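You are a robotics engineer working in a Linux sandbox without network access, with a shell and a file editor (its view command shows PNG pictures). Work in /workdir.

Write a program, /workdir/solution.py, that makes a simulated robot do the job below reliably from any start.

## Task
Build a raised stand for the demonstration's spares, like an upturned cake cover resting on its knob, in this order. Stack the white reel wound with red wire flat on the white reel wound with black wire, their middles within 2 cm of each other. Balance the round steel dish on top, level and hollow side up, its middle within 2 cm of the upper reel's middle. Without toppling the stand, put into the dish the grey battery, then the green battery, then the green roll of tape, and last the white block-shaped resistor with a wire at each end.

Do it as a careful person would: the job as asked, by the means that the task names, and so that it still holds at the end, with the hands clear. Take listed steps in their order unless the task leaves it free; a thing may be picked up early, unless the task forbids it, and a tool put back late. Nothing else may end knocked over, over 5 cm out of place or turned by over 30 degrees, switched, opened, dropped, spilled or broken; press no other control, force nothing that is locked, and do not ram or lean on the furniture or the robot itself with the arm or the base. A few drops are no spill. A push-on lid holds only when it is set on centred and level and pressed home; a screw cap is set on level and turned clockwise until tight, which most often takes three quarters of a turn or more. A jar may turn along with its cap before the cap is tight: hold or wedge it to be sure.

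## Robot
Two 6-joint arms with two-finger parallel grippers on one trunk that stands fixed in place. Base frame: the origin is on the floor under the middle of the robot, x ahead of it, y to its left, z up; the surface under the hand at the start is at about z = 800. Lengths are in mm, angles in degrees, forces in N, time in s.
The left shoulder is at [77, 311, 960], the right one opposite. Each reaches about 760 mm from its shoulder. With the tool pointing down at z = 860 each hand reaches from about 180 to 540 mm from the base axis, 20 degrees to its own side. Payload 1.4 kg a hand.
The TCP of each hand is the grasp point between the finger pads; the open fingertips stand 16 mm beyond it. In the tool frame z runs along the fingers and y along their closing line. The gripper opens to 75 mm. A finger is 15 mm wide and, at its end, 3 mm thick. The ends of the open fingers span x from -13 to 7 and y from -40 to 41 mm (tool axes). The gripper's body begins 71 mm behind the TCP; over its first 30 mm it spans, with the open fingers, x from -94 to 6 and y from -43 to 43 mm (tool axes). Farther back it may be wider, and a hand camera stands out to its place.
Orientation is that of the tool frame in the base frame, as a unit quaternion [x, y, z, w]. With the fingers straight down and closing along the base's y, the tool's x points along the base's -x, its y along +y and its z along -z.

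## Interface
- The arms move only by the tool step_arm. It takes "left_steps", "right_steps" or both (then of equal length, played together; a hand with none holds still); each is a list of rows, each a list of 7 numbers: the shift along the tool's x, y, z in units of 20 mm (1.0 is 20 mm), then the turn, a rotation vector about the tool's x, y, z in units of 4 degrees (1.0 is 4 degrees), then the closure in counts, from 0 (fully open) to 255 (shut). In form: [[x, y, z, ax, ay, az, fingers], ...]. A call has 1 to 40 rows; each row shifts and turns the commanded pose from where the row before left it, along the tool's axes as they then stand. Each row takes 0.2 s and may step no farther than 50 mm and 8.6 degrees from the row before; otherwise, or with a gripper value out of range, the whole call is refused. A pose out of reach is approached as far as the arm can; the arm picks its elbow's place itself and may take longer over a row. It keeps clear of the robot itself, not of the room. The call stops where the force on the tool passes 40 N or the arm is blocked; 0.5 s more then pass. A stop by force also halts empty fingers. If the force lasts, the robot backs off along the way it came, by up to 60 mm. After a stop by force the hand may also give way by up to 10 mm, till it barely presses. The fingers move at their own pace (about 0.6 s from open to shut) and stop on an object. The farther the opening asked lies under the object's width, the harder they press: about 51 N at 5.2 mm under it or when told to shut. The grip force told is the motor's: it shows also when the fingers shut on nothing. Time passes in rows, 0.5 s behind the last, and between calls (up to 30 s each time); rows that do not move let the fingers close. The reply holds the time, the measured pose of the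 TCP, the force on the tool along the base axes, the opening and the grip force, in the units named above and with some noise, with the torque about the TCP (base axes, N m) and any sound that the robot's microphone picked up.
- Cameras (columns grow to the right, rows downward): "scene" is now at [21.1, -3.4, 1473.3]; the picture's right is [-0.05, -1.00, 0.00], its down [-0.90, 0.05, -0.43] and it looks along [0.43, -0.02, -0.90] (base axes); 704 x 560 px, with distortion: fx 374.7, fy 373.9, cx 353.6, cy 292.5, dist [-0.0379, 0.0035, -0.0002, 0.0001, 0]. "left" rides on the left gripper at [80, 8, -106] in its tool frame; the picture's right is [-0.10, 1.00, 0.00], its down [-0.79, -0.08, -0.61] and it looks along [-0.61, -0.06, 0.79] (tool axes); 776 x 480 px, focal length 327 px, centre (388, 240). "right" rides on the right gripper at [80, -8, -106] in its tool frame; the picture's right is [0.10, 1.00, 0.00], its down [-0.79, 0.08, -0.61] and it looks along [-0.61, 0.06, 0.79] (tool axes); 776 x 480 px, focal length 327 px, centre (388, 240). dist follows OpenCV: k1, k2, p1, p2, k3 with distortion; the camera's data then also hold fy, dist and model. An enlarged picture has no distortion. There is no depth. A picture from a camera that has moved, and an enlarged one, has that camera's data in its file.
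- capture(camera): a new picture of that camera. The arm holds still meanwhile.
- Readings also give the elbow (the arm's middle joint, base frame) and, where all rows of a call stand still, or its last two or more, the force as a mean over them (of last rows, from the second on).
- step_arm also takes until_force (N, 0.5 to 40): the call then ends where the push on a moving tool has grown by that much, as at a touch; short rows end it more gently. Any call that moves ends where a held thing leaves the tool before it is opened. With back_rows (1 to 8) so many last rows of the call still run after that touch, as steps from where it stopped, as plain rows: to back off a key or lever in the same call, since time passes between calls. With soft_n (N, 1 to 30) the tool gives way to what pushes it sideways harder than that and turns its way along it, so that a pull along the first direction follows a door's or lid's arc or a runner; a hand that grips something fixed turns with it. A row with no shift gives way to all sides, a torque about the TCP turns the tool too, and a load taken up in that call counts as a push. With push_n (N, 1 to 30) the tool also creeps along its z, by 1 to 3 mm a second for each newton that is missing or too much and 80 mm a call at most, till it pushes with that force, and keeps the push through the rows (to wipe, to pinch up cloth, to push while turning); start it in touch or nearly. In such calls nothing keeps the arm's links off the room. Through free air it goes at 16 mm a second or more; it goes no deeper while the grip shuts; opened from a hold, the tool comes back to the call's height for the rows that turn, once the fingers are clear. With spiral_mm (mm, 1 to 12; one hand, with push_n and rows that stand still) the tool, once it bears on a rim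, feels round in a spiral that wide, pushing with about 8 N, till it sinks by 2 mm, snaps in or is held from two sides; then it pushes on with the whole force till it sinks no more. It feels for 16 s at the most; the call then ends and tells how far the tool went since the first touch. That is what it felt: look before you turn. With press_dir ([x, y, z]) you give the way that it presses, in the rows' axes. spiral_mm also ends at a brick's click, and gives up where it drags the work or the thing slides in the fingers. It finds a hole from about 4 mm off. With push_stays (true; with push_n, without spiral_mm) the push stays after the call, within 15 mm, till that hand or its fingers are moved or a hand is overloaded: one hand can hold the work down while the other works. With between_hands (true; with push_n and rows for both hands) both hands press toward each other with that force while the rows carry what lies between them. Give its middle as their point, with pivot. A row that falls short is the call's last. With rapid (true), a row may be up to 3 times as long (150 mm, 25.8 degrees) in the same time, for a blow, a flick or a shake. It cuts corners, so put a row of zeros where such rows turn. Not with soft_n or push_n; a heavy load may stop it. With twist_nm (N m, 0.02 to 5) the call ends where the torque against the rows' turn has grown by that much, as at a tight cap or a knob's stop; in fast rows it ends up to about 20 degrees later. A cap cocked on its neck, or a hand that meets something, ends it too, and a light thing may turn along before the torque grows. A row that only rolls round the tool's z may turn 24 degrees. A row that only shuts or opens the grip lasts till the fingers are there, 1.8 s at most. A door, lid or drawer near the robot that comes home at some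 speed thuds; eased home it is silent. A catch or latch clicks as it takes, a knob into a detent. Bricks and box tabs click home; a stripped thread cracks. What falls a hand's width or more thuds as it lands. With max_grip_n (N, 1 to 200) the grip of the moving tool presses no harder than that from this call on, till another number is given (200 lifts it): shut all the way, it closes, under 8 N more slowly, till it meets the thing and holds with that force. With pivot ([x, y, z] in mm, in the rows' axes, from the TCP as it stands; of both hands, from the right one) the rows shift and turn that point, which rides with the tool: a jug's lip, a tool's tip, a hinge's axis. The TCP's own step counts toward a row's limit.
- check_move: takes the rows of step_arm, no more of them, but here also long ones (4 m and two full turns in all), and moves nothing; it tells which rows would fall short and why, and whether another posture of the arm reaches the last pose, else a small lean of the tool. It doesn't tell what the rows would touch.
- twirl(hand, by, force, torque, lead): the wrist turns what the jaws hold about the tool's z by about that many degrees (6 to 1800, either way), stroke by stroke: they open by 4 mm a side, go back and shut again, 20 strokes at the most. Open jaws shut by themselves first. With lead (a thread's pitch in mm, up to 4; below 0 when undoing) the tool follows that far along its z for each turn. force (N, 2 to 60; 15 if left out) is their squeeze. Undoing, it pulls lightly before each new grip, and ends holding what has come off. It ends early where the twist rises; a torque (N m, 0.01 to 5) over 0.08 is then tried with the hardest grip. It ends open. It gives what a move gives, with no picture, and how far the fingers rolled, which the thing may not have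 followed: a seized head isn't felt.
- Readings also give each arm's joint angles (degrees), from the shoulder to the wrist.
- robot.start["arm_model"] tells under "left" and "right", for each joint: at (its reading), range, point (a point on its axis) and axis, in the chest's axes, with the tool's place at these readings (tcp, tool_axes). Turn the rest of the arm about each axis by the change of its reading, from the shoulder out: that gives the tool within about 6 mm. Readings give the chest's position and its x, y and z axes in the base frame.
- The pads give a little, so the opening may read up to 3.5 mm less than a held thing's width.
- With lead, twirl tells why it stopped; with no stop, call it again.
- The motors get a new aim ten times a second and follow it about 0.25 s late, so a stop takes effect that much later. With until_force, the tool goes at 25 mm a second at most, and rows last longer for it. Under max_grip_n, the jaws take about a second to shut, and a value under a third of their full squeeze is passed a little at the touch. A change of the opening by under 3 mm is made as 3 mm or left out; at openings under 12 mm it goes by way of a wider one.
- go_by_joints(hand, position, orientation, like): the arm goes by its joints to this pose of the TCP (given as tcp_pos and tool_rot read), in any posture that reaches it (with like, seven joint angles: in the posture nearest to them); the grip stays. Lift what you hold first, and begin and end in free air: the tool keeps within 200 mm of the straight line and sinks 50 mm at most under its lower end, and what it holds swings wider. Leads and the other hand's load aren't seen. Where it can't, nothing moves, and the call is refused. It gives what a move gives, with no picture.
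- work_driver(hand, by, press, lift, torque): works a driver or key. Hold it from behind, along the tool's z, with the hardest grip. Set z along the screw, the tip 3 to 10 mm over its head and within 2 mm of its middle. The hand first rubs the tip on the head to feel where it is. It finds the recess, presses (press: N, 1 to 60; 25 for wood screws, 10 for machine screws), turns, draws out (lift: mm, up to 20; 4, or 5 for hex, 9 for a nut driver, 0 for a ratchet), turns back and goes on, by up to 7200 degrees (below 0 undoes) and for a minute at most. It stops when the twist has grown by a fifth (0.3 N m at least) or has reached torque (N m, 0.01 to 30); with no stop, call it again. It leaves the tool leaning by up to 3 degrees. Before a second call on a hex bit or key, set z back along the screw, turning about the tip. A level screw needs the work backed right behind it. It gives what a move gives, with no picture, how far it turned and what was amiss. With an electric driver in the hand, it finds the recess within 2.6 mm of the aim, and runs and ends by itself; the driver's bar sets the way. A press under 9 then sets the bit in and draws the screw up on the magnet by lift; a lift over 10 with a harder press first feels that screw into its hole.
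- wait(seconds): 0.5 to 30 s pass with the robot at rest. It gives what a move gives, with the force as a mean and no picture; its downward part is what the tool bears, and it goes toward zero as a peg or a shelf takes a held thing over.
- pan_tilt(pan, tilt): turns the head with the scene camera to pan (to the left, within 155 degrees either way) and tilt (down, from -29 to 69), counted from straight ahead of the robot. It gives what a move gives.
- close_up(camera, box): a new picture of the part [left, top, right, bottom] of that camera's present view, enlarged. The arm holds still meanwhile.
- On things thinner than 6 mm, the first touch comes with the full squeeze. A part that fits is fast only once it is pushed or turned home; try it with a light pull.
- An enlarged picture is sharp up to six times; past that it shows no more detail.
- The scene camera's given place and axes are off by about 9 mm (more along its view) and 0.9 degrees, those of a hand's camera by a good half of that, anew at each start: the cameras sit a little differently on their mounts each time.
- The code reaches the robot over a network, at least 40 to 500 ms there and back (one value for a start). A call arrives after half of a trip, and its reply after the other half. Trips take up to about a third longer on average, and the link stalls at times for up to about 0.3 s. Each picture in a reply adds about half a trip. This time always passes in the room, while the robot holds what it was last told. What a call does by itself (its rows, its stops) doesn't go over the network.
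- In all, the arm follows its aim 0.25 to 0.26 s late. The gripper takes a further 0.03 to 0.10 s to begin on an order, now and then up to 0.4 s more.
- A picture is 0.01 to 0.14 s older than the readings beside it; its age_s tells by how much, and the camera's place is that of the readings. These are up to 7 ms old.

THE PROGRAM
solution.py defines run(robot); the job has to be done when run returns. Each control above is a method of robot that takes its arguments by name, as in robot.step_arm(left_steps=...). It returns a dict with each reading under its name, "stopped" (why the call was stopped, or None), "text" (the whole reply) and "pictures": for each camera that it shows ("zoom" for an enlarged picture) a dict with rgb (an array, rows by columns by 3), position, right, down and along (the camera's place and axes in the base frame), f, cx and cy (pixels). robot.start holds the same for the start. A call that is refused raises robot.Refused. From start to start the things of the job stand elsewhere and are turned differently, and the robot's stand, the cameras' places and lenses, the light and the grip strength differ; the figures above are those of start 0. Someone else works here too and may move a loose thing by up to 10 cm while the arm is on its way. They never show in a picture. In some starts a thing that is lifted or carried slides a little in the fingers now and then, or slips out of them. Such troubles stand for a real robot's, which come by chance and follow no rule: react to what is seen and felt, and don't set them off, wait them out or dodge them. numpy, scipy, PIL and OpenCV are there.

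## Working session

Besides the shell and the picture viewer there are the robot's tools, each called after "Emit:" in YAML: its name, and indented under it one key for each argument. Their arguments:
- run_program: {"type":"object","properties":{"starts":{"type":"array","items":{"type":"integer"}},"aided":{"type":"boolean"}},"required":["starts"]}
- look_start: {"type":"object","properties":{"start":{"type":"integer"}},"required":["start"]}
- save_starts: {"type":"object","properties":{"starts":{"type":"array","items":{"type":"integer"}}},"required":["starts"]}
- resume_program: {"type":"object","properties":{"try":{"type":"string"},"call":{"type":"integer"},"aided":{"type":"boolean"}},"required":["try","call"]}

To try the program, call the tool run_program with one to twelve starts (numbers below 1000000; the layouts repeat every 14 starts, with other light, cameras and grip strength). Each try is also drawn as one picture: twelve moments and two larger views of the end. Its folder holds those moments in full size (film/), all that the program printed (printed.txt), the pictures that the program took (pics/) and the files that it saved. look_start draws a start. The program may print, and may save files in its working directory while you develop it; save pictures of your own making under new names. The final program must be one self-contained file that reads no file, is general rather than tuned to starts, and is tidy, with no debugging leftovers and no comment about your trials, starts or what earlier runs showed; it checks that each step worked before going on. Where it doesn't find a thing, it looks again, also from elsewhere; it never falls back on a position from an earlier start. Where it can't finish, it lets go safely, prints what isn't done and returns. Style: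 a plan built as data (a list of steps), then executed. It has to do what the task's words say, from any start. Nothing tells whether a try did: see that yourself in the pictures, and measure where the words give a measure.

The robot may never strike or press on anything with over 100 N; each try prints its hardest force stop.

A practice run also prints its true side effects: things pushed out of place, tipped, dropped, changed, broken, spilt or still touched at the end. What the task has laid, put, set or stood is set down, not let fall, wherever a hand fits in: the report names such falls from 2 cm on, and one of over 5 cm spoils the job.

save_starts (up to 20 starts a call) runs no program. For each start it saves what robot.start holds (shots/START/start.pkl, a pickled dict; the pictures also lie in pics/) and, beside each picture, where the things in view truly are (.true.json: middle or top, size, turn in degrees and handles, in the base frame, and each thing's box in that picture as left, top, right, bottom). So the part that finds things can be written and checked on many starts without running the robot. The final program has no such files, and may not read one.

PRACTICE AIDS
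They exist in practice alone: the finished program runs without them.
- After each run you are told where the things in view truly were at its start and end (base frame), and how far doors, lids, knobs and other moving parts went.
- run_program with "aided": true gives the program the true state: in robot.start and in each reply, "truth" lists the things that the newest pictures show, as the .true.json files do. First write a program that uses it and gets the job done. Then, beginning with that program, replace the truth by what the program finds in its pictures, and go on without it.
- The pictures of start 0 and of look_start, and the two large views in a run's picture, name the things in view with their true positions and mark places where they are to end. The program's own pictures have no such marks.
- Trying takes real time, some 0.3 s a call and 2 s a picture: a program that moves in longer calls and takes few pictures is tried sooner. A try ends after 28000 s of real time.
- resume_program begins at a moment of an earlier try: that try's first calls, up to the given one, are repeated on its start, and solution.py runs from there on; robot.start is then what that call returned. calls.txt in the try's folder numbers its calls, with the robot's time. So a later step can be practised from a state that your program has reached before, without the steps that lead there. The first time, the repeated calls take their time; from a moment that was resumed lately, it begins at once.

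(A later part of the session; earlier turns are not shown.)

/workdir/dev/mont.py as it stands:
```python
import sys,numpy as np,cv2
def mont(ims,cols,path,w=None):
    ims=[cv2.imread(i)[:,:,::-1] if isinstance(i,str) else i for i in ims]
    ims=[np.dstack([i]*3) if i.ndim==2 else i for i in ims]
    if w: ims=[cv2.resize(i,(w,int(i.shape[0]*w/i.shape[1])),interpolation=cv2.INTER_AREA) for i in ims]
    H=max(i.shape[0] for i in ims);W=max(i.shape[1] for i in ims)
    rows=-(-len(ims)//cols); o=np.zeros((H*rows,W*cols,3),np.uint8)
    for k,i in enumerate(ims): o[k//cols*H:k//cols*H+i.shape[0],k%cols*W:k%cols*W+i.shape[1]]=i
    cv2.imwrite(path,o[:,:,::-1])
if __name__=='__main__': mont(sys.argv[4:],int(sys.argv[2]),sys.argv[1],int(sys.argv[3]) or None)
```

```bash
cd /workdir && cat src/e_arm.py src/f_bench.py
```

```text
# ---------------------------------------------------------------- the arms

class Trouble(Exception):
    """A step went wrong in a way that another try may mend."""


class Chain:
    """An arm's joints, from the robot's own model of it."""
    WEIGHTS = np.array([1, 1, 1, 3, 3, 3.0])

    def __init__(self, model, chest):
        self.used = [k for k, axis in enumerate(model["axis"]) if length(axis) > 0.5]
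        self.at, axes, points, limits = (np.array(model[key])[self.used] for key in ("at", "axis", "point", "range"))
        self.axes = axes @ chest.R.T / np.linalg.norm(axes, axis=1)[:, None]
        self.points = chest(points)
        self.low, self.high = limits.T
        self.tool = chest @ Pose(model["tcp"], squared_up(np.transpose(model["tool_axes"])))
        self.base = self.points[0]

    def forward(self, joints):
        """The tool's pose, and how it changes with each joint."""
        frame, axes, points = Pose(), [], []
        for R, axis, point in zip(turn(self.axes * (joints - self.at)[:, None]), self.axes, self.points):
            axes.append(frame.R @ axis)
            points.append(frame(point))
            frame = frame @ Pose(point - R @ point, R)
        tool = frame @ self.tool
        return tool, np.c_[np.radians(np.cross(axes, tool.p - np.array(points))), axes].T

    def solve(self, target):
        """Joint angles for a pose, whatever the joints' limits; None if the arm is too short."""
        swing = wrapped(bearing(target.p - self.base) - bearing(self.tool.p - self.base))
        joints = self.at.copy()
        joints[0] += swing * np.sign(self.axes[0, 2])
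        joints[-1] += wrapped(tool_yaw(target.R) - tool_yaw(self.tool.R) - swing) * np.sign(self.axes[-1, 2])
        joints[-1] = wrapped(joints[-1])
        for _ in range(14):
            tool, slope = self.forward(joints)
            miss, slope = target.minus(tool) * self.WEIGHTS, slope * self.WEIGHTS[:, None]
            if length(miss) < 0.05:
                return joints
            step = np.linalg.solve(slope.T @ slope + 0.01 * np.eye(6), slope.T @ miss)
            joints = joints + step * min(1, 25 / abs(step).max())
        return None


def between(start, end, share, base):
    """A pose on the way from one to the other; the tool turns the way that the wrist allows."""
    yaws, tilts = [], []
    for pose in (start, end):
        outward = bearing(pose.p - base)
        yaws.append(outward + wrapped(tool_yaw(pose.R) - outward))
        tilts.append(turn_of(turn(-UP * yaws[-1]) @ pose.R @ DOWN))
    yaw, tilt, place = (a + (b - a) * share for a, b in (yaws, tilts, (start.p, end.p)))
    return Pose(place, turn(UP * yaw) @ turn(tilt) @ DOWN)


class Arm:
    """One arm. `pose` is the tool's true pose: the reading, put right by the joints' known errors."""

    def __init__(self, robot, side):
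        start = robot.start
        self.robot, self.side = robot, side
        chest = Pose(start["chest position"], squared_up(np.transpose(start["chest axes"])))
        self.chain = Chain(start["arm_model"][side], chest)
        self.errors = np.zeros(6)
        self.read(start)
        self.command = self.reading
        self.mount = self.reading.inverse() @ camera_pose(start["pictures"][side])
        self.mount_known = False
        self.sighted = None
        self.aperture = FULL_OPENING
        self.load = None
        self.in_hand = None

    def read(self, reply):
        side = self.side
        self.reading = Pose(reply[f"{side}_tcp_pos"], Rotation.from_quat(reply[f"{side}_tool_rot"]).as_matrix())
        self.joints = np.array(reply[f"{side}_joint angles"])[self.chain.used]
        self.opening = reply[f"{side}_gripper_width"]

    @property
    def pose(self):
        true, told = (self.chain.forward(q)[0] for q in (self.joints + self.errors, self.joints))
        return true @ told.inverse() @ self.reading

    def learn(self, seen):
        """Adopt the joint errors that put the tool where it was seen to be."""
        weights = np.array([3, 3, 3, 10, 10, 10.0])
        for _ in range(4):
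            slope = self.chain.forward(self.joints + self.errors)[1] * weights[:, None]
            miss = seen.minus(self.pose) * weights
            self.errors += np.linalg.solve(slope.T @ slope + 0.5 * np.eye(6), slope.T @ miss)
        self.sighted = seen

    def strain(self, target):
        """How awkward a pose is for this arm; infinite if it is out of reach."""
        joints = self.chain.solve(target)
        if joints is None:
            return np.inf
        joints = joints - self.errors
        spare = np.minimum(joints - self.chain.low, self.chain.high - joints)
        elbow = joints[2] - self.chain.low[2] - 30
        if spare.min() < 3 or elbow < 0:
            return np.inf
        return (np.maximum(0, 15 - spare) / 8).sum() + max(0, 30 - elbow) / 12 + (joints[-1] / 70) ** 2

    def within_reach(self, target):
        """The pose, with the fingers tipped outward as far as it takes to reach it."""
        hinge = np.cross(heading(bearing(target.p - self.chain.base)), UP)
        for extra in range(0, 40, 3):
            tipped = target.moved(np.zeros(3), hinge * extra)
            if self.strain(tipped) < np.inf:
                return tipped
        return target

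    def as_told(self, target):
        """What the readings say when the tool truly is at this pose."""
        joints = self.chain.solve(target)
        if joints is None:
            joints = self.joints + self.errors
        return self.chain.forward(joints - self.errors)[0] @ self.chain.forward(joints)[0].inverse() @ target

    def play(self, poses, rest=1, **options):
        """Command these poses, one a row, then stand still; returns why it stopped early, if it did."""
        closure = int(round(255 * (1 - np.clip(self.aperture / FULL_OPENING, 0, 1))))
        rows = []
        for pose in [*poses, *[None] * rest]:
            step = Pose() if pose is None else self.command.inverse() @ pose
            rows.append([*map(float, np.r_[step.p / 20, turn_of(step.R) / 4]), closure])
            self.command = pose or self.command
        for first in range(0, len(rows), 40):
            reply = self.robot.step_arm(**{f"{self.side}_steps": rows[first:first + 40]}, **options)
            self.read(reply)
            if reply["stopped"]:
                self.command = self.reading
                return reply["stopped"]
        return None

    def go(self, *targets, speed=130.0):
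        """Move through true poses in straight lines, easing in and out of each."""
        poses, start = [], self.command
        for end in map(self.as_told, targets):
            middle = between(start, end, 0.5, self.chain.base)
            far = max(length(end.p - start.p) / speed, 2 * length(middle.minus(start)[3:]) / 26)
            count = int(np.ceil(far / 0.2)) + 1
            pace = np.minimum(1.0, np.minimum(np.arange(count), np.arange(count)[::-1]) + 0.5)
            poses += [between(start, end, share, self.chain.base) for share in np.cumsum(pace) / pace.sum()]
            start = end
        stopped = self.play(poses)
        if stopped:
            raise Trouble(f"the {self.side} arm stopped: {stopped}")

    def settle(self, target, within=1.0, tries=5):
        """Work the command against the joints' friction until the tool is at the pose."""
        aim = self.as_told(target)
        for _ in range(tries):
            miss = aim.minus(self.reading)
            if length(miss[:3]) < within and length(miss[3:]) < 0.8 * within:
                break
            lead = self.command.moved(0.9 * miss[:3], 0.6 * miss[3:]).minus(aim)
            end = aim.moved(np.clip(lead[:3], -14, 14), np.clip(lead[3:], -3, 3))
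            step = end.minus(self.command)
            count = int(max(length(step[:3]) / 8, length(step[3:]) / 3)) + 1
            stopped = self.play([self.command.moved(*np.split(step * (k + 1) / count, 2)) for k in range(count)])
            if stopped:
                raise Trouble(f"the {self.side} arm stopped: {stopped}")

    def grip(self, aperture, force=None):
        self.aperture = aperture
        self.play([], rest=3, **({"max_grip_n": force} if force else {}))

    def park(self):
        """Stand aside, high above the bench and out of the head camera's way."""
        outward = np.sign(self.chain.base[1])
        target = Pose(np.r_[self.chain.base[:2] + (160, 250 * outward), TABLE + 200], tool_axes(50 * outward, 10))
        if length(target.p - self.pose.p) > 30:
            self.go(target, speed=200)


# ---------------------------------------------------------------- the map of the bench

WORK_CENTRE, WORK_HALF = (450.0, 0.0), (230.0, 570.0)
HEAD_TILT = 58
DISH_FLOOR, DISH_INNER, DISH_WALL = 2.0, 63.0, 69.0
DISH_GRIP_SLOPE = 12


def distance_to(shape, pose, points):
    """Distance of points from a thing; below zero inside it."""
    x, y, z = pose.inverse()(points).T
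    if shape is DISH:
        radius = np.hypot(x, y)
        profile = [(0, 1), (DISH_INNER, 1), (DISH_WALL + 1, 39), (74, 41)]
        gaps = []
        for (r0, z0), (r1, z1) in zip(profile, profile[1:]):
            share = np.clip(((radius - r0) * (r1 - r0) + (z - z0) * (z1 - z0)) / ((r1 - r0) ** 2 + (z1 - z0) ** 2), 0, 1)
            gaps.append(np.hypot(radius - r0 - share * (r1 - r0), z - z0 - share * (z1 - z0)) - 1)
        return np.min(gaps, 0)
    sides = [np.hypot(x, y) - shape.half[0]] if shape.round else [abs(x) - shape.reach, abs(y) - shape.half[1]]
    out = np.array([*sides, abs(z - shape.height / 2) - shape.height / 2])
    return np.linalg.norm(np.maximum(out, 0), axis=0) + np.minimum(out.max(0), 0)


def upright(pose, shape):
    """A body for a thing that stands or lies on a level top."""
    return Body(pose, (10, 10, 0, 0, 0, 0 if shape.round else 10), shape.outlines)


def wire_is_red(view, pose):
    winding = view.region(pose(np.vstack([ring(22, 2), ring(22, 22)]))) & ~view.region(pose(ring(27, 24)), 1)
    winding &= view.clear > 0
    return winding.sum() > 10 and view.colours["red"][winding].mean() > 0.25


class Bench:
    """Where the things are, as the cameras show them."""

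    def __init__(self, robot, arms):
        self.robot, self.arms = robot, arms
        self.things = {}
        self.clutter = np.zeros((0, 2))
        self.bare = np.zeros((0, 2))
        self.head_error = Pose()
        self.turn_head(0)

    def turn_head(self, pan):
        self.robot.pan_tilt(pan=pan, tilt=HEAD_TILT)
        picture = self.robot.capture(camera="scene")["pictures"]["scene"]
        self.head = View(picture, Body(camera_pose(picture)))

    def close_up(self, points):
        """An enlarged head camera picture that takes in the points, with the hands masked."""
        pixels, size = self.head.project(points), self.head.size
        low, high = pixels.min(0) - 6, pixels.max(0) + 6
        half = size * np.clip(((high - low) / size).max(), 1 / 6, 1) / 2
        middle = np.clip((low + high) / 2, half, size - half)
        box = [int(value) for value in (*(middle - half), *(middle + half))]
        picture = self.robot.close_up(camera="scene", box=box)["pictures"]["zoom"]
        view = View(picture, Body(camera_pose(picture) @ self.head_error))
        for arm in self.arms:
            for part in hand_parts(arm.opening):
                view.hide(arm.pose(part), int(view.f / 150))
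        return view

    def close_up_of(self, shape, pose):
        return self.close_up(pose(shape.hull * (1.25, 1.25, 1)))

    def identify(self, name, view, guess):
        """The fitted body if the named thing is at about this pose in the view, else None."""
        shape = SHAPES[name]
        body = upright(guess, shape)
        fit([(view, body)], (12, 8, 5, 3, 2))
        if body.match < 0.55 or body.seen < 0.4:
            return None
        if shape is REEL and wire_is_red(view, body.pose) != (name == "red reel"):
            return None
        return body

    def overview(self):
        """Three enlarged pictures that cover the bench in front of the robot."""
        (x, y), (deep, wide) = WORK_CENTRE, WORK_HALF
        for middle in (y + wide / 1.5, y, y - wide / 1.5):
            patch = block((x - deep, x + deep), (middle - wide / 3 - 50, middle + wide / 3 + 50), (TABLE,))
            yield self.close_up(patch), (x, middle), (deep, wide / 3)

    def find(self, names):
        """Search the bench for things; returns the sightings of those that are found."""
        tiles, sightings = list(self.overview()), []
        for name in names:
            self.things.pop(name, None)
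        for name in sorted(names, key=lambda name: -SHAPES[name].half[1]):
            shape = SHAPES[name]
            guesses = [guess for view, centre, half in tiles for guess in search(view, shape, centre, half)]
            for _, guess in sorted(guesses, key=lambda guess: -guess[0])[:5]:
                if self.room(guess(shape.height / 2 * UP)[None]) < 2:
                    continue
                seen = [self.identify(name, view, guess) for view, _, _ in tiles if view.shows(guess.p)]
                if not any(seen):
                    continue
                view = self.close_up_of(shape, guess)
                body = self.identify(name, view, next(filter(None, seen)).pose)
                if body:
                    self.things[name] = body.pose
                    sightings.append((name, view, body))
                    break
        self.chart(tiles)
        return sightings

    def chart(self, tiles):
        """Note which spots of the bench top are bare, and which bear things that aren't the job's."""
        (x, y), (deep, wide), cell = WORK_CENTRE, WORK_HALF, 5
        spots = np.stack(np.meshgrid(np.arange(x - deep, x + deep, cell), np.arange(y - wide, y + wide, cell),
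                                     TABLE, indexing="ij"), -1)[:, :, 0]
        known, taken = np.zeros((2, *spots.shape[:2]), bool)
        for view, _, _ in tiles:
            other = view.colours["other"].copy()
            for name, pose in self.things.items():
                other[view.region(pose(SHAPES[name].hull), 6)] = 0
            pixels = view.project(spots)
            clear = view.sample(view.clear, pixels) > 0
            known |= clear
            taken |= clear & (view.sample(cv2.blur(other, (5, 5)), pixels) > 0.5)
        patches = ndimage.label(taken | ~known)[0]
        off_bench = np.isin(patches, patches[0]) & (patches > 0)
        self.clutter = spots[taken & ~off_bench][:, :2]
        self.bare = spots[ndimage.distance_transform_edt(np.pad(known & ~taken, 1))[1:-1, 1:-1] * cell > 55][:, :2]

    def calibrate_head(self, sightings):
        """The things' known sizes give the head camera's height and tilt over the bench."""
        camera = Body(sightings[0][1].camera.pose, (6, 6, 10, 1, 1, 0.01))
        told = camera.pose @ self.head_error.inverse()
        for _, view, body in sightings:
            view.camera = camera
            body.slack = np.array(body.slack) * 5
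        fit([(view, body) for _, view, body in sightings], (5, 3, 2, 2))
        self.head_error = told.inverse() @ camera.pose
        self.things.update({name: body.pose for name, _, body in sightings})

    def room(self, points, but=()):
        """The least distance of the points from the job's things."""
        gaps = [distance_to(SHAPES[name], pose, points).min() for name, pose in self.things.items() if name not in but]
        return min(gaps, default=np.inf)

    def room_over_clutter(self, points, height=30):
        low = points[points[:, 2] < TABLE + height, :2]
        if not len(low) or not len(self.clutter):
            return np.inf
        return cKDTree(self.clutter).query(low)[0].min()

    # The hands' cameras

    def hand_view(self, arm):
        picture = self.robot.capture(camera=arm.side)["pictures"][arm.side]
        if not arm.mount_known and arm.opening > 25 and not arm.load:
            mount = fit_mount(picture, arm.mount, arm.opening)
            arm.mount, arm.mount_known = mount or arm.mount, mount is not None
        tool = arm.pose
        view = View(picture, Body(tool @ arm.mount))
        for part in hand_parts(arm.opening)[:6]:
            view.hide(tool(part), 4 if arm.mount_known else 20)
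        return view

    def measure_load(self, arm, view):
        """Fit the held thing's pose in the hand; it can slide along the pads and swing between them."""
        shape = SHAPES[arm.load]
        middle = Pose(arm.in_hand.inverse().p)
        outlines = [Outline(middle.inverse()(o.points), o.channel, o.sign) for o in shape.outlines]
        slack = (5, 4, 5, 8, 8, 8) if shape is DISH else (4, 0.5, 3, 1.5, 6, 1.5)
        body = Body(arm.in_hand @ middle, slack, outlines)
        camera, view.camera = view.camera, Body(arm.mount)
        fit([(view, body)], (24, 16, 10, 6, 4, 3, 2))
        view.camera = camera
        if body.match > 0.45:
            arm.in_hand = body.pose @ middle.inverse()
        return body.match > 0.45

    def sight(self, arm, wanted=None):
        """Look through a hand's camera: fix the hand's place in the map, and that of the wanted thing.

        Returns whether the wanted thing, or with none wanted any thing, was seen.
        """
        view = self.hand_view(arm)
        tool, camera = arm.pose, view.camera
        if arm.load:
            self.measure_load(arm, view)
            view.hide((tool @ arm.in_hand)(SHAPES[arm.load].hull), 4)
        if arm.sighted is None:
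            shift, twist = 10, 4
        else:
            change = tool.minus(arm.sighted)
            travel = length(change[:3]) + 2 * length(change[3:])
            shift, twist = 1 + travel / 70, 0.25 + travel / 400
        camera.slack = (shift,) * 3 + (twist,) * 3
        marks = {}
        for name, pose in self.things.items():
            if view.shows(pose.p, 60) and length(pose.p - camera.pose.p) < 450 and not self.covered(name):
                window = 12 + 12 * twist
                guesses = search(view, SHAPES[name], pose.p[:2], (window, window), pose.p[2])
                guesses = [guess for score, guess in guesses if score > 0.45 and length(guess.p - pose.p) < 1.5 * window]
                if guesses:
                    marks[name] = min(guesses, key=lambda guess: length(guess.p - pose.p))
        bodies = self.align(view, marks)
        if wanted and wanted not in bodies:
            pose = self.things[wanted]
            for _, guess in search(view, SHAPES[wanted], pose.p[:2], (130, 130), pose.p[2]):
                if self.room(guess(SHAPES[wanted].height / 2 * UP)[None], but=[wanted]) > 2:
                    body = self.identify(wanted, view, guess)
                    if body:
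                        bodies[wanted] = body
                        break
        if bodies:
            arm.learn(camera.pose @ arm.mount.inverse())
        self.things.update({name: body.pose for name, body in bodies.items()
                            if name == wanted or body.slack[0] > 2})
        return wanted in bodies if wanted else bool(bodies)

    def watch_dish(self, arm):
        """Measure the carried dish with the head camera, which also sees the stand."""
        body = Body(arm.pose @ arm.in_hand, (5, 5, 5, 5, 5, 0), DISH.outlines)
        fit([(self.close_up_of(DISH, body.pose), body)], (30, 20, 12, 8, 5, 3, 2))
        if body.match > 0.5:
            arm.in_hand = arm.pose.inverse() @ body.pose
        return body.match > 0.5

    def align(self, view, marks):
        """Fit the camera to the things that it shows; returns the bodies of those that fit."""
        if not marks:
            return {}
        camera = view.camera
        tops = {name: SHAPES[name].height * 0.8 * UP for name in marks}
        mapped = np.array([self.things[name].p + tops[name] for name in marks])
        pixels = view.project(np.array([marks[name].p + tops[name] for name in marks]))

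        def misses(change):
            camera.pose = camera.prior.moved(change[:3], change[3:])
            return np.r_[(view.project(mapped) - pixels).ravel() / 2.5, change / camera.slack]

        off = misses(least_squares(misses, np.zeros(6), loss="soft_l1").x)[:-6].reshape(-1, 2)
        bodies = {}
        for name, miss, pixel in zip(marks, off, pixels):
            shape, pose = SHAPES[name], self.things[name]
            turned = not shape.round and abs(wrapped(2 * (marks[name].yaw - pose.yaw))) > 30
            if length(miss) > 3.5 or turned:
                place = view.on_level(pixel, pose.p[2] + tops[name][2]) - tops[name]
                bodies[name] = upright(Pose(place, marks[name].R), shape)
            else:
                bodies[name] = Body(pose, (0.8, 0.8, 0, 0, 0, 0 if shape.round else 3), shape.outlines)
        for reaches in ((10, 7, 5, 3), (3, 2, 2)):
            if bodies:
                fit([(view, body) for body in bodies.values()], reaches)
            bodies = {name: body for name, body in bodies.items() if body.match > 0.45 and body.seen > 0.15}
        if not bodies:
            camera.pose = camera.prior
        return bodies

    def covered(self, name):
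        """Whether a thing lies under or in another, so that it is no good as a landmark."""
        pose = self.things[name]
        others = {other: at for other, at in self.things.items() if other != name}
        under = any(at.p[2] > pose.p[2] + 10 and length((at.p - pose.p)[:2]) < 25 and SHAPES[other].round
                    for other, at in others.items() if SHAPES[other] is not TAPE)
        return under or self.in_dish(name)

    def in_dish(self, name):
        if name == "dish" or not {name, "dish"} <= self.things.keys():
            return False
        local = self.things["dish"].inverse()(self.things[name].p)
        return np.hypot(*local[:2]) < DISH_WALL and 0 < local[2] < DISH.height
```

```bash
cd /workdir && cat src/g_plan.py src/h_job.py dev/hook.py dev/lib.py build
```

```text
# ---------------------------------------------------------------- choosing grips and places

# Seats in the dish: distance from its middle, and direction counted from the arm's.
DISH_SEATS = {"grey battery": (45, -140), "green battery": (45, -40), "tape": (4, -90), "resistor": (38, 90)}


@dataclass
class Grip:
    """A way to hold a thing: the tool in the thing's frame, and the openings before and after."""
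    tool: Pose
    width: float
    wide: float
    loose: float
    cost: float


def lowest_tip(tool, opening):
    return tool(np.vstack(both_fingers(FINGER[:16], opening)))[:, 2].min()


def grips(shape):
    """The grips for a shape: the pads on its middle, the fingertips just above what it rests on."""
    up_the_pad = -np.array([np.sin(np.radians(FINGER_SLANT)), 0, np.cos(np.radians(FINGER_SLANT))])
    if shape is DISH:
        for lean in (10, 20):
            for sign in (1, -1):
                axes = tool_axes(0, lean, -sign * DISH_GRIP_SLOPE)
                pad = np.array([0, sign * (DISH_WALL + 0.5), 31])
                yield Grip(Pose(pad - axes @ (TIP + 10 * up_the_pad), axes), 3, 28, 24, abs(lean - 15) / 10)
        return
    width = 2 * shape.half[1]
    wide = min(width + 18, FULL_OPENING)
    tip_gap = 4.5 if shape.round else 1.8
    for lean in (10, 16, 22, 28, 34, 40):
        for side in (0,) if shape.round else (0, -7, 7, -13, 13):
            axes = tool_axes(0, lean, side)
            tool = Pose(shape.height / 2 * UP - axes @ TIP, axes)
            depth = (lowest_tip(tool, wide) - tip_gap) / (axes @ up_the_pad)[2]
            if depth > (0.5 if shape is RESISTOR else 1.5) or side == 0:
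                cost = abs(lean - 16) / 12 + abs(side) / 4
                yield Grip(tool.moved(-depth * axes @ up_the_pad), width, wide, width + 7, cost)


def yaws_about(outward, step=15):
    return [outward + turned for turned in range(-105, 106, step)]


def crowding(room, wanted, least):
    """The cost of having less room than wanted."""
    return np.inf if room < least else 6 * (max(0, wanted - room) / (wanted - least)) ** 2


@dataclass
class Spot:
    """A pose to leave a thing in, and what speaks against it."""
    pose: Pose
    cost: float = 0.0


class Planner:
    """Finds the hand, the grip and the turn of the wrist that leave the most room and reach to spare."""

    def __init__(self, bench):
        self.bench = bench

    def hand_room(self, tool, opening, name):
        """Room round a hand that comes down to this pose from above."""
        points = tool(hand_points(opening))
        swept = np.vstack([points + rise * UP for rise in (0, 12, 25, 40, 60, 80)])
        above_bench = points[len(FINGER) * 2:, 2].min() - TABLE
        return min(self.bench.room(swept, but=[name]), above_bench)

    def cost(self, arm, tool, opening, name, wanted=14, least=3):
        cost = crowding(self.hand_room(tool, opening, name), wanted, least)
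        if cost < np.inf:
            cost += arm.strain(tool.moved(12 * UP))
        if cost < np.inf and name == "dish":
            cost += arm.strain(tool.moved(45 * UP))
        if cost < np.inf:
            cost += min(crowding(self.bench.room_over_clutter(tool(hand_points(opening))), 15, 0), 6)
        return cost

    def take_at(self, arm, name, grip, pose=None):
        """The cheapest way to use this grip on a thing: the cost, and the thing's frame for it."""
        pose = pose or self.bench.things[name]
        if SHAPES[name].round:
            frames = [Pose(pose.p, turn(UP * yaw)) for yaw in yaws_about(bearing(pose.p - arm.chain.base))]
        else:
            frames = [pose, Pose(pose.p, turn(UP * 180) @ pose.R)]
        return min(((self.cost(arm, frame @ grip.tool, grip.wide, name) + grip.cost, frame) for frame in frames),
                   key=lambda option: option[0])

    def leave_at(self, arm, name, grip, spots):
        """The cheapest of the spots for a thing held with this grip."""
        best = (np.inf, None)
        for spot in sorted(spots, key=lambda spot: spot.cost)[:400]:
            if spot.cost >= best[0]:
                break
            tool = rest_on(spot.pose, name, grip.tool.inverse(), grip.loose)
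            cost = spot.cost + self.cost(arm, tool, grip.loose, name, wanted=8, least=1)
            best = min(best, (cost, spot), key=lambda option: option[0])
        return best

    def choose(self, name, spots_for):
        """The arm, grip and frame for taking a thing to one of its spots; None if there is no way."""
        options = [(*self.take_at(arm, name, grip), arm, grip) for arm in self.bench.arms
                   if length((self.bench.things[name].p - arm.chain.base)[:2]) < 720 for grip in grips(SHAPES[name])]
        best, spots = (np.inf, None), {}
        for cost, frame, arm, grip in sorted(options, key=lambda option: option[0]):
            if cost >= best[0]:
                break
            if arm not in spots:
                spots[arm] = spots_for(arm)
            floor = min((spot.cost for spot in spots[arm]), default=0)
            cost += self.leave_at(arm, name, grip, spots[arm])[0] - floor
            best = min(best, (cost, (arm, grip, frame)), key=lambda option: option[0])
        return best[1]

    def on_top(self, support):
        """Spots on the middle of another thing."""
        def spots(arm):
            place = self.bench.things[support].p + SHAPES[support].height * UP
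            return [Spot(Pose(place, turn(UP * yaw))) for yaw in yaws_about(bearing(place - arm.chain.base))]
        return spots

    def aside(self, name, away_from):
        """Bare spots of the bench near a thing, well away from a point."""
        def spots(arm):
            bench, found = self.bench, []
            for place in np.c_[bench.bare, np.full(len(bench.bare), TABLE)][::7]:
                reach = length((place - arm.chain.base)[:2])
                if length((place - away_from)[:2]) > 175 and 270 < reach < 470 and bench.room(place[None], [name]) > 65:
                    pose = Pose(place, turn(UP * bearing(place - arm.chain.base)))
                    found.append(Spot(pose, length(place - bench.things[name].p) / 50))
            return found
        return spots

    def in_dish(self, name):
        """Spots in the dish: the tape in the middle and the others round it, so that the load stays balanced."""
        def spots(arm):
            dish, shape, found = self.bench.things["dish"], SHAPES[name], []
            outward = bearing(dish.p - arm.chain.base)
            radius, angle = DISH_SEATS[name]
            seat = radius * heading(outward + angle)
            body = shape.skin
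            places = [step for step in block(*[np.arange(-48, 49, 4.0)] * 2, (0,)) if length(step) < 49]
            for place in places:
                along = outward + wrapped(2 * (bearing(place) + 90 - outward)) / 2
                for yaw in yaws_about(outward, 21) if shape.round else (along - 15, along, along + 15, outward):
                    pose = Pose(dish.p + place + DISH_FLOOR * UP, turn(UP * yaw))
                    points = pose(body)
                    to_wall = DISH_INNER - np.hypot(*(points - dish.p)[:, :2].T).max()
                    if to_wall < 0:
                        continue
                    cost = length(place - seat) / 4 + crowding(to_wall, 4, 0) / 2
                    cost += crowding(self.bench.room(points, but=[name, "dish"]), 6, 0.5)
                    if shape is TAPE or shape is RESISTOR:
                        found.append(Spot(pose, cost))
                        continue
                    axis = Pose(shape.height / 2 * UP)
                    found += [Spot(pose @ axis @ Pose(R=turn((roll, 0, 0))) @ axis.inverse(), cost + abs(roll) / 20)
                              for roll in (0, -10, 10, -20, 20)]
            if name != "tape" and self.bench.in_dish("tape"):
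                found += [Spot(spot.pose, 12) for spot in self.on_top("tape")(arm)]
            return [spot for spot in found if spot.cost < np.inf]
        return spots


def rest_on(spot, name, in_hand, opening):
    """The tool's pose that rests a held thing in a spot, with the opened fingertips no lower than it."""
    shape = SHAPES[name]
    tool = spot @ in_hand.inverse()
    foot = spot(shape.height / 2 * UP)[2] - shape.height / 2
    return tool.moved(UP * max(0, foot + 0.5 - lowest_tip(tool, opening)))


# ---------------------------------------------------------------- the job

SPARES = ("grey battery", "green battery", "tape", "resistor")


class Job:
    """The moves that the plan's steps are made of, and the checks on them."""

    def __init__(self, robot):
        self.arms = [Arm(robot, side) for side in ("left", "right")]
        for arm in self.arms:
            arm.go(arm.within_reach(Pose(np.r_[arm.pose.p[:2], TABLE + 200], arm.pose.R)))
            arm.park()
        self.bench = Bench(robot, self.arms)
        self.planner = Planner(self.bench)
        self.bench.calibrate_head(self.bench.find(list(SHAPES)))

    def travel(self, arm, goal):
        """Go to a pose over the things in between, no higher than it takes to clear them."""
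        start, goal = arm.pose, arm.within_reach(goal)
        shape = hand_points(arm.aperture if arm.aperture else arm.opening)
        if arm.load:
            shape = np.vstack([shape, arm.in_hand(SHAPES[arm.load].skin)])
        margin = 18 if arm.sighted else 40
        for level in np.arange(min(start.p[2], goal.p[2]), TABLE + 220, 10):
            ends = [arm.within_reach(pose.moved(UP * max(0, level - pose.p[2]))) for pose in (start, goal)]
            points = np.vstack([between(*ends, share, arm.chain.base)(shape) for share in np.linspace(0, 1, 25)])
            if min(self.bench.room(points), self.bench.room_over_clutter(points, 45)) > margin:
                break
        way = [pose for pose, end in zip(ends, (start, goal)) if pose.p[2] > end.p[2] + 1]
        arm.go(*way, goal, speed=110 if arm.load else 160)

    def get_bearings(self, arm):
        """A first look from high up, at several things at once."""
        base = arm.chain.base
        near = sorted((pose.p for pose in self.bench.things.values()), key=lambda p: length((p - base)[:2]))[:3]
        way = (np.mean(near, 0) - base) * (1, 1, 0)
        for turned in (0, 15, -15):
            place = np.r_[(base + way * min(1 - 40 / length(way), 400 / length(way)))[:2], TABLE + 160]
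            self.travel(arm, Pose(place, tool_axes(bearing(way) + turned, 10)))
            if self.bench.sight(arm) and arm.mount_known:
                return
        raise Trouble(f"the {arm.side} hand can't make out where it is")

    def approach(self, name, spots_for):
        """Bring an open hand round a thing, looking again on the way down."""
        bench = self.bench
        for _ in range(4):
            choice = self.planner.choose(name, spots_for)
            if choice is None:
                return None
            arm, grip, frame = choice
            for other in self.arms:
                if other is not arm:
                    self.withdraw(other)
            if not (arm.sighted and arm.mount_known):
                self.get_bearings(arm)
            planned = bench.things[name]
            arm.aperture = grip.wide
            self.travel(arm, (frame @ grip.tool).moved(65 * UP))
            for rise in (SHAPES[name].height / 2 + 18, 0, None):
                if not bench.sight(arm, name) and rise is not None:
                    raise Trouble(f"the {name} isn't where it was")
                change = bench.things[name].minus(planned)
                spin = 0 if SHAPES[name].round else wrapped(2 * change[5]) / 2
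                if length(change[:3]) > 8 or abs(spin) > 12:
                    arm.go(arm.within_reach(Pose(np.r_[arm.pose.p[:2], (frame @ grip.tool).p[2] + 65], arm.pose.R)))
                    break
                tool = frame.moved(change[:3], UP * spin) @ grip.tool
                if rise is not None:
                    arm.go(arm.within_reach(tool.moved(rise * UP)), speed=60)
                arm.settle(arm.within_reach(tool.moved((rise or 0) * UP)), 2.0 if rise else 1.0)
            else:
                return arm, grip, frame.moved(change[:3], UP * spin)
        raise Trouble(f"the {name} doesn't stay in one place")

    def check_hold(self, arm, grip):
        if not max(grip.width - 5, 0.25) < arm.opening < grip.width + 4:
            raise Trouble(f"the {arm.load} isn't in the hand")

    def move(self, name, spots_for, support=None, gap=0.5):
        """Take a thing to the best of its spots and set it down; False if no hand can."""
        bench, shape = self.bench, SHAPES[name]
        held = self.approach(name, spots_for)
        if held is None:
            return False
        arm, grip, frame = held
        spots = spots_for(arm)
        anchor = bench.things.get(support)
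        arm.in_hand = arm.pose.inverse() @ frame
        arm.in_hand = Pose(arm.in_hand.p * (1, 0, 1), grip.tool.R.T) if shape is not DISH else arm.in_hand
        arm.grip(0, force=200 if shape is DISH else 30)
        arm.load = name
        del bench.things[name]
        self.check_hold(arm, grip)
        arm.go(arm.within_reach(arm.pose.moved(30 * UP)), speed=50)
        self.check_hold(arm, grip)
        bench.sight(arm)
        if shape is DISH:
            bench.watch_dish(arm)
        spot = self.planner.leave_at(arm, name, grip, spots)[1].pose

        def target(rise):
            follow = bench.things[support].p - anchor.p if support else np.zeros(3)
            tool = rest_on(spot.moved(follow), name, arm.in_hand, grip.loose)
            return arm.within_reach(tool.moved((gap + rise) * UP))

        heights = (70, 20, 0) if support == "dish" else (35, 10, 0)
        self.travel(arm, target(heights[0]))
        for rise in (*heights[1:], None):
            self.check_hold(arm, grip)
            if shape is DISH:
                bench.watch_dish(arm)
            else:
                bench.sight(arm, support if rise == heights[1] or support == "dish" else None)
            if rise is not None:
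                arm.go(target(rise), speed=45)
            arm.settle(target(rise or 0), 2.0 if rise else 1.2)
        self.check_hold(arm, grip)
        bench.things[name] = spot.moved(bench.things[support].p - anchor.p if support else np.zeros(3))
        arm.grip(grip.loose, force=200)
        arm.load = None
        arm.go(arm.within_reach(arm.pose.moved(70 * UP)), speed=60)
        return True

    def withdraw(self, arm):
        if length((arm.pose.p - arm.chain.base)[:2] - (160, 250 * np.sign(arm.chain.base[1]))) > 40:
            inward = (arm.chain.base - arm.pose.p) * (1, 1, 0)
            arm.go(arm.within_reach(Pose(np.r_[arm.pose.p[:2], max(arm.pose.p[2], TABLE + 150)], arm.pose.R)))
            arm.aperture = FULL_OPENING
            arm.park()

    def make_room(self):
        bench = self.bench
        stand = bench.things["black reel"].p
        for name in SPARES:
            dish = bench.things["dish"]
            bench.things["dish"] = Pose(stand + 2 * REEL.height * UP)
            cost = min(self.planner.take_at(arm, name, grip)[0] for arm in self.arms for grip in grips(SHAPES[name]))
            bench.things["dish"] = dish
            print(name, "cost", cost)
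            if cost > 5:
                self.move(name, self.planner.aside(name, stand))


def run(robot):
    job = Job(robot)
    job.move("red reel", job.planner.on_top("black reel"), "black reel")
    job.make_room()
    job.move("dish", job.planner.on_top("red reel"), "red reel")
    for name in SPARES:
        job.withdraw(job.arms[0]); job.withdraw(job.arms[1])
        job.bench.close_up_of(DISH, job.bench.things["dish"])
        job.move(name, job.planner.in_dish(name), "dish", gap=3)
    job.withdraw(job.arms[0]); job.withdraw(job.arms[1])
    job.bench.close_up_of(DISH, job.bench.things["dish"])


# ---- development hooks
import pickle, time, traceback
np.set_printoptions(precision=1, suppress=True, linewidth=200)
_LOG=[]; _T={'t':0,'truth':{}}
_NAMES={'red reel of hook-up wire':'red reel','black reel of hook-up wire':'black reel','steel parts dish':'dish','insulating tape':'tape','grey penlight cell':'grey battery','green penlight cell':'green battery','cement power resistor':'resistor'}
class _Spy:
    def __init__(s,r): s._r=r; s.start=r.start; s.Refused=r.Refused; s.n=0
    def __getattr__(s,k):
        def f(**a):
            r=getattr(s._r,k)(**a); s.n+=1; _T['n']=s.n
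            _T['t']=r.get('t',_T['t'])
            for t in r.get('truth') or []:
                if t['name'] in _NAMES: _T['truth'][_NAMES[t['name']]]=t
            if r.get('stopped'): _p('STOPPED',r['stopped'])
            for line in r['text'].split('\n'):
                if 'sound' in line or 'heard' in line: _p('SOUND',line)
            _LOG.append((k,a,{x:({c:{u:w for u,w in p.items() if u!='rgb'} for c,p in y.items()} if x=='pictures' else y) for x,y in r.items() if x!='text'}))
            return r
        return f
def _p(*a): print(f"[{_T.get('n',0)} {_T['t']:.0f}s]",*a)
def _tr(n):
    t=_T['truth'].get(n)
    return '' if not t else f"| true {t['centre']} z{t['foot_top_z'][0]:.0f} tilt {t['tilt']} yaw {t['yaw']}"
def _wrap(cls,name,after):
    if not hasattr(cls,name): return
    f=getattr(cls,name)
    def g(self,*a,**k):
        pre=self.pose if cls is Arm else (a[0].pose if a and isinstance(a[0],Arm) else None)
        ih=a[0].in_hand if a and isinstance(a[0],Arm) else None
        t=time.process_time(); r=f(self,*a,**k); after(self,a,r,pre,ih,time.process_time()-t); return r
    setattr(cls,name,g)
def _sight(s,a,r,pre,ih,dt):
    arm=a[0]; w=a[1] if len(a)>1 else None
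    o=f"  sight {arm.side} {w} {r} fix {arm.pose.minus(pre)} marks {_T.pop('marks','')}"
    if w and w in s.things: o+=f" at {s.things[w].p} {_tr(w)}"
    if arm.load:
        at=arm.pose@arm.in_hand; o+=f" load {_T.pop('load','')} d{arm.in_hand.minus(ih)} at {at.p} tilt {at.tilt:.1f} {_tr(arm.load)}"
    _p(o)
_wrap(Bench,'sight',_sight)
_wrap(Bench,'align',lambda s,a,r,*_: _T.update(marks=' '.join(f"{n[:5]}:{b.match:.1f}{'*' if b.slack[0]>2 else ''}" for n,b in r.items())))
_wrap(Bench,'measure_load',lambda s,a,r,*_: _T.update(load=r))
_wrap(Bench,'watch_dish',lambda s,a,r,pre,ih,dt: _p('  watch',r,a[0].in_hand.minus(ih),(a[0].pose@a[0].in_hand).p,f"tilt {(a[0].pose@a[0].in_hand).tilt:.1f}",_tr('dish')))
def _map(s,a,r,*_):
    for n,p in s.things.items():
        key=(n,tuple(np.round(p.p/3)))
        if key not in _T.setdefault('shown',set()): _T['shown'].add(key); _p('  map',n,p.p,f'yaw {p.yaw:.0f} tilt {p.tilt:.1f}',_tr(n))
    if len(s.things)<7: _p('  MISSING',set(SHAPES)-set(s.things))
_wrap(Bench,'calibrate_head',_map); _wrap(Bench,'survey',_map)
_wrap(Arm,'settle',lambda s,a,r,pre,ih,dt: _p('  settle',pre.minus(a[0])[:3],'->',s.pose.minus(a[0]),'lead',s.command.minus(s.reading)[:3]) if length(s.pose.minus(a[0])[:3])>a[1]+.5 or _VERBOSE else 0)
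_wrap(Arm,'grip',lambda s,a,r,pre,ih,dt: _p('  grip',s.side,a,s.opening,'moved',s.pose.minus(pre)[:3]))
def _axes(R): t=turn_of(turn(-UP*tool_yaw(R))@R@DOWN); return f"yaw {wrapped(tool_yaw(R)):.0f} lean {-t[1]:.0f} side {t[0]:.0f}"
_wrap(Planner,'choose',lambda s,a,r,pre,ih,dt: _p('choose',a[0],None if r is None else (r[0].side,_axes((r[2]@r[1].tool).R),f"room {s.hand_room(r[2]@r[1].tool,r[1].wide,a[0]):.0f}"),f'{dt:.1f}s'))
_VERBOSE=True
_run=run
def run(robot):
    try: _run(_Spy(robot))
    except Exception: traceback.print_exc(file=__import__('sys').stdout)
    pickle.dump(_LOG,open('log.pkl','wb'))
    for n in SHAPES:
        if n in _T['truth']: print(n,_tr(n))
    print('\n'*3+' '*1500+'\n.')
import sys,glob,types,pickle,numpy as np,cv2
sys.path.insert(0,'/workdir/dev')
from mont import mont
np.set_printoptions(precision=2,suppress=True,linewidth=200)
src=''.join(open(f).read() for f in sorted(glob.glob('/workdir/src/*.py')))
S=types.ModuleType('S'); sys.modules['S']=S; open('/tmp/built.py','w').write(src); exec(compile(src,'/tmp/built.py','exec'),S.__dict__)
NAMES={'red reel':'red reel of hook-up wire','black reel':'black reel of hook-up wire','dish':'steel parts dish','tape':'insulating tape','grey battery':'grey penlight cell','green battery':'green penlight cell','resistor':'cement power resistor'}
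def true_poses(tr):
    T={t['name']:t for t in tr}
    return {n:S.Pose([*T[m]['centre'][:2],T[m]['foot_top_z'][0]],S.turn([0,0,T[m]['yaw']])) for n,m in NAMES.items() if m in T}
def draw(view,bodies,im=None):
    im=np.clip(255*(view.rgb/255.)**.7,0,255).astype(np.uint8) if im is None else im
    im[view.clear==0]//=2
    for b in bodies:
        for o in b.outlines:
            pts,e,n,vis,hit=view.edges(o,b.pose,2); px=view.project(pts)
            for p,q,v,h in zip(px,e,vis,hit):
                if v: cv2.circle(im,(int(p[0]*16),int(p[1]*16)),16,(0,255,0) if h and np.linalg.norm(p-q)<1.5 else (255,0,0),-1,cv2.LINE_AA,4)
    return im
#!/bin/bash
cd /workdir; cat src/*.py > solution.py; [ "$1" = final ] || cat dev/hook.py >> solution.py; python3 -m py_compile solution.py && wc -l solution.py
```

View /workdir/runs/007_start0/film.png

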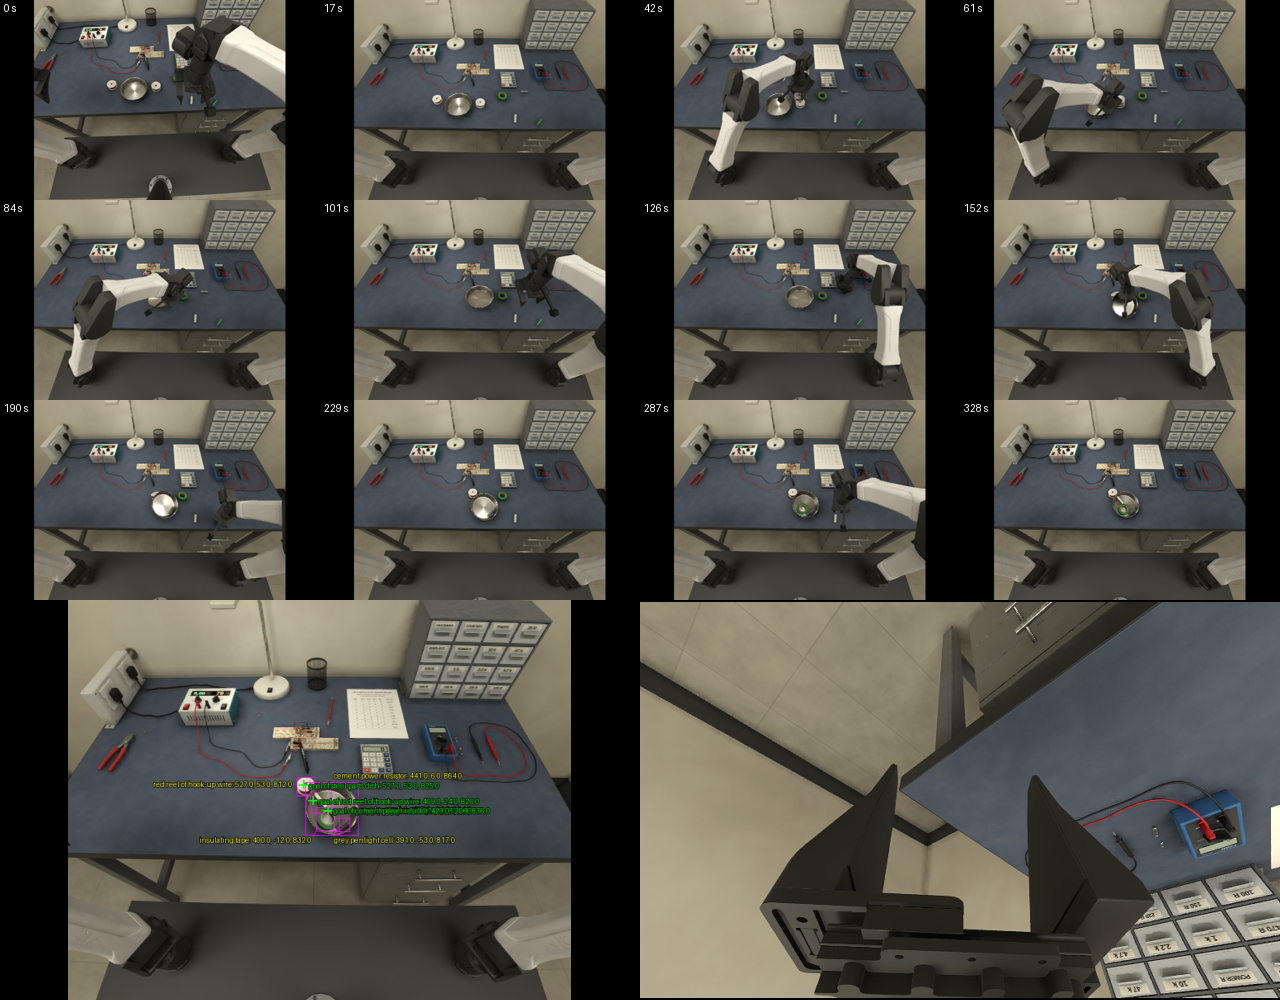

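```bash
cd /workdir && ls runs/007_start0/pics | grep png | tr '\n' ' '; sed -n 45,120p runs/007_start0/calls.txt | cut -c1-120
```

```text
000_left.png 000_right.png 000_scene.png 007_scene.png 008_zoom.png 009_zoom.png 010_zoom.png 011_zoom.png 012_zoom.png 013_zoom.png 014_zoom.png 015_zoom.png 016_zoom.png 017_zoom.png 019_zoom.png 022_left.png 024_left.png 028_left.png 031_left.png 036_left.png 039_left.png 042_left.png 046_left.png 051_left.png 054_left.png 058_left.png 061_left.png 062_zoom.png 065_zoom.png 069_zoom.png 078_zoom.png 091_zoom.png 094_right.png 096_right.png 100_right.png 104_right.png 112_right.png 121_right.png 124_right.png 127_right.png 135_right.png 147_zoom.png 149_right.png 153_right.png 156_right.png 160_right.png 164_right.png 173_right.png 176_right.png 179_right.png 187_right.png 198_zoom.png 200_right.png 203_right.png 208_right.png 211_right.png 213_right.png 221_right.png 228_right.png 239_zoom.png 242_right.png 245_right.png 248_right.png 251_right.png 253_right.png 257_right.png 264_right.png 275_zoom.png 45 57.5 s step_arm
46 57.6 s capture
47 59.5 s step_arm
48 60.6 s step_arm
49 60.7 s capture
50 62.4 s step_arm
51 64.2 s step_arm
52 64.3 s capture
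53 64.7 s close_up
54 67.7 s step_arm
55 67.9 s close_up
56 69.6 s step_arm
57 70.7 s step_arm
58 71.7 s step_arm
59 71.9 s close_up
60 73.4 s step_arm
61 74.5 s step_arm
62 75.5 s step_arm
63 76.6 s step_arm
64 77.6 s step_arm
65 78.7 s step_arm
66 78.8 s close_up
67 80.0 s step_arm
68 81.1 s step_arm
69 82.1 s step_arm
70 83.2 s step_arm
71 84.2 s step_arm
72 85.7 s step_arm
73 88.1 s step_arm
74 89.4 s step_arm
75 94.4 s step_arm
76 94.6 s close_up
77 100.6 s step_arm
78 100.8 s capture
79 105.4 s step_arm
80 105.6 s capture
81 107.3 s step_arm
82 110.8 s step_arm
83 111.0 s capture
84 113.1 s step_arm
85 114.2 s step_arm
86 114.3 s capture
87 116.0 s step_arm
88 117.0 s step_arm
89 118.1 s step_arm
90 119.1 s step_arm
91 120.2 s step_arm
92 121.2 s step_arm
93 121.4 s capture
94 122.7 s step_arm
95 123.7 s step_arm
96 124.8 s step_arm
97 125.8 s step_arm
98 126.9 s step_arm
99 129.1 s step_arm
100 131.1 s step_arm
101 131.3 s capture
102 137.0 s step_arm
103 137.1 s capture
104 139.3 s step_arm
105 140.3 s step_arm
106 140.5 s capture
107 142.1 s step_arm
108 143.2 s step_arm
109 144.2 s step_arm
110 145.3 s step_arm
111 146.3 s step_arm
112 147.4 s step_arm
113 147.5 s capture
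114 148.8 s step_arm
115 149.9 s step_arm
116 150.9 s step_arm
117 152.0 s step_arm
118 153.0 s step_arm
119 154.5 s step_arm
120 156.7 s step_arm
```

```bash
cd /workdir/runs/007_start0/pics && python3 ../../../dev/mont.py /tmp/m.png 2 776 058_left.png 061_left.png 062_zoom.png 065_zoom.png 069_zoom.png 091_zoom.png
```

```text
(no output)
```

```bash
cd /workdir/runs/007_start0/pics && python3 ../../../dev/mont.py /tmp/m2.png 2 776 104_right.png 112_right.png 121_right.png 124_right.png 127_right.png 135_right.png
```

```text
(no output)
```

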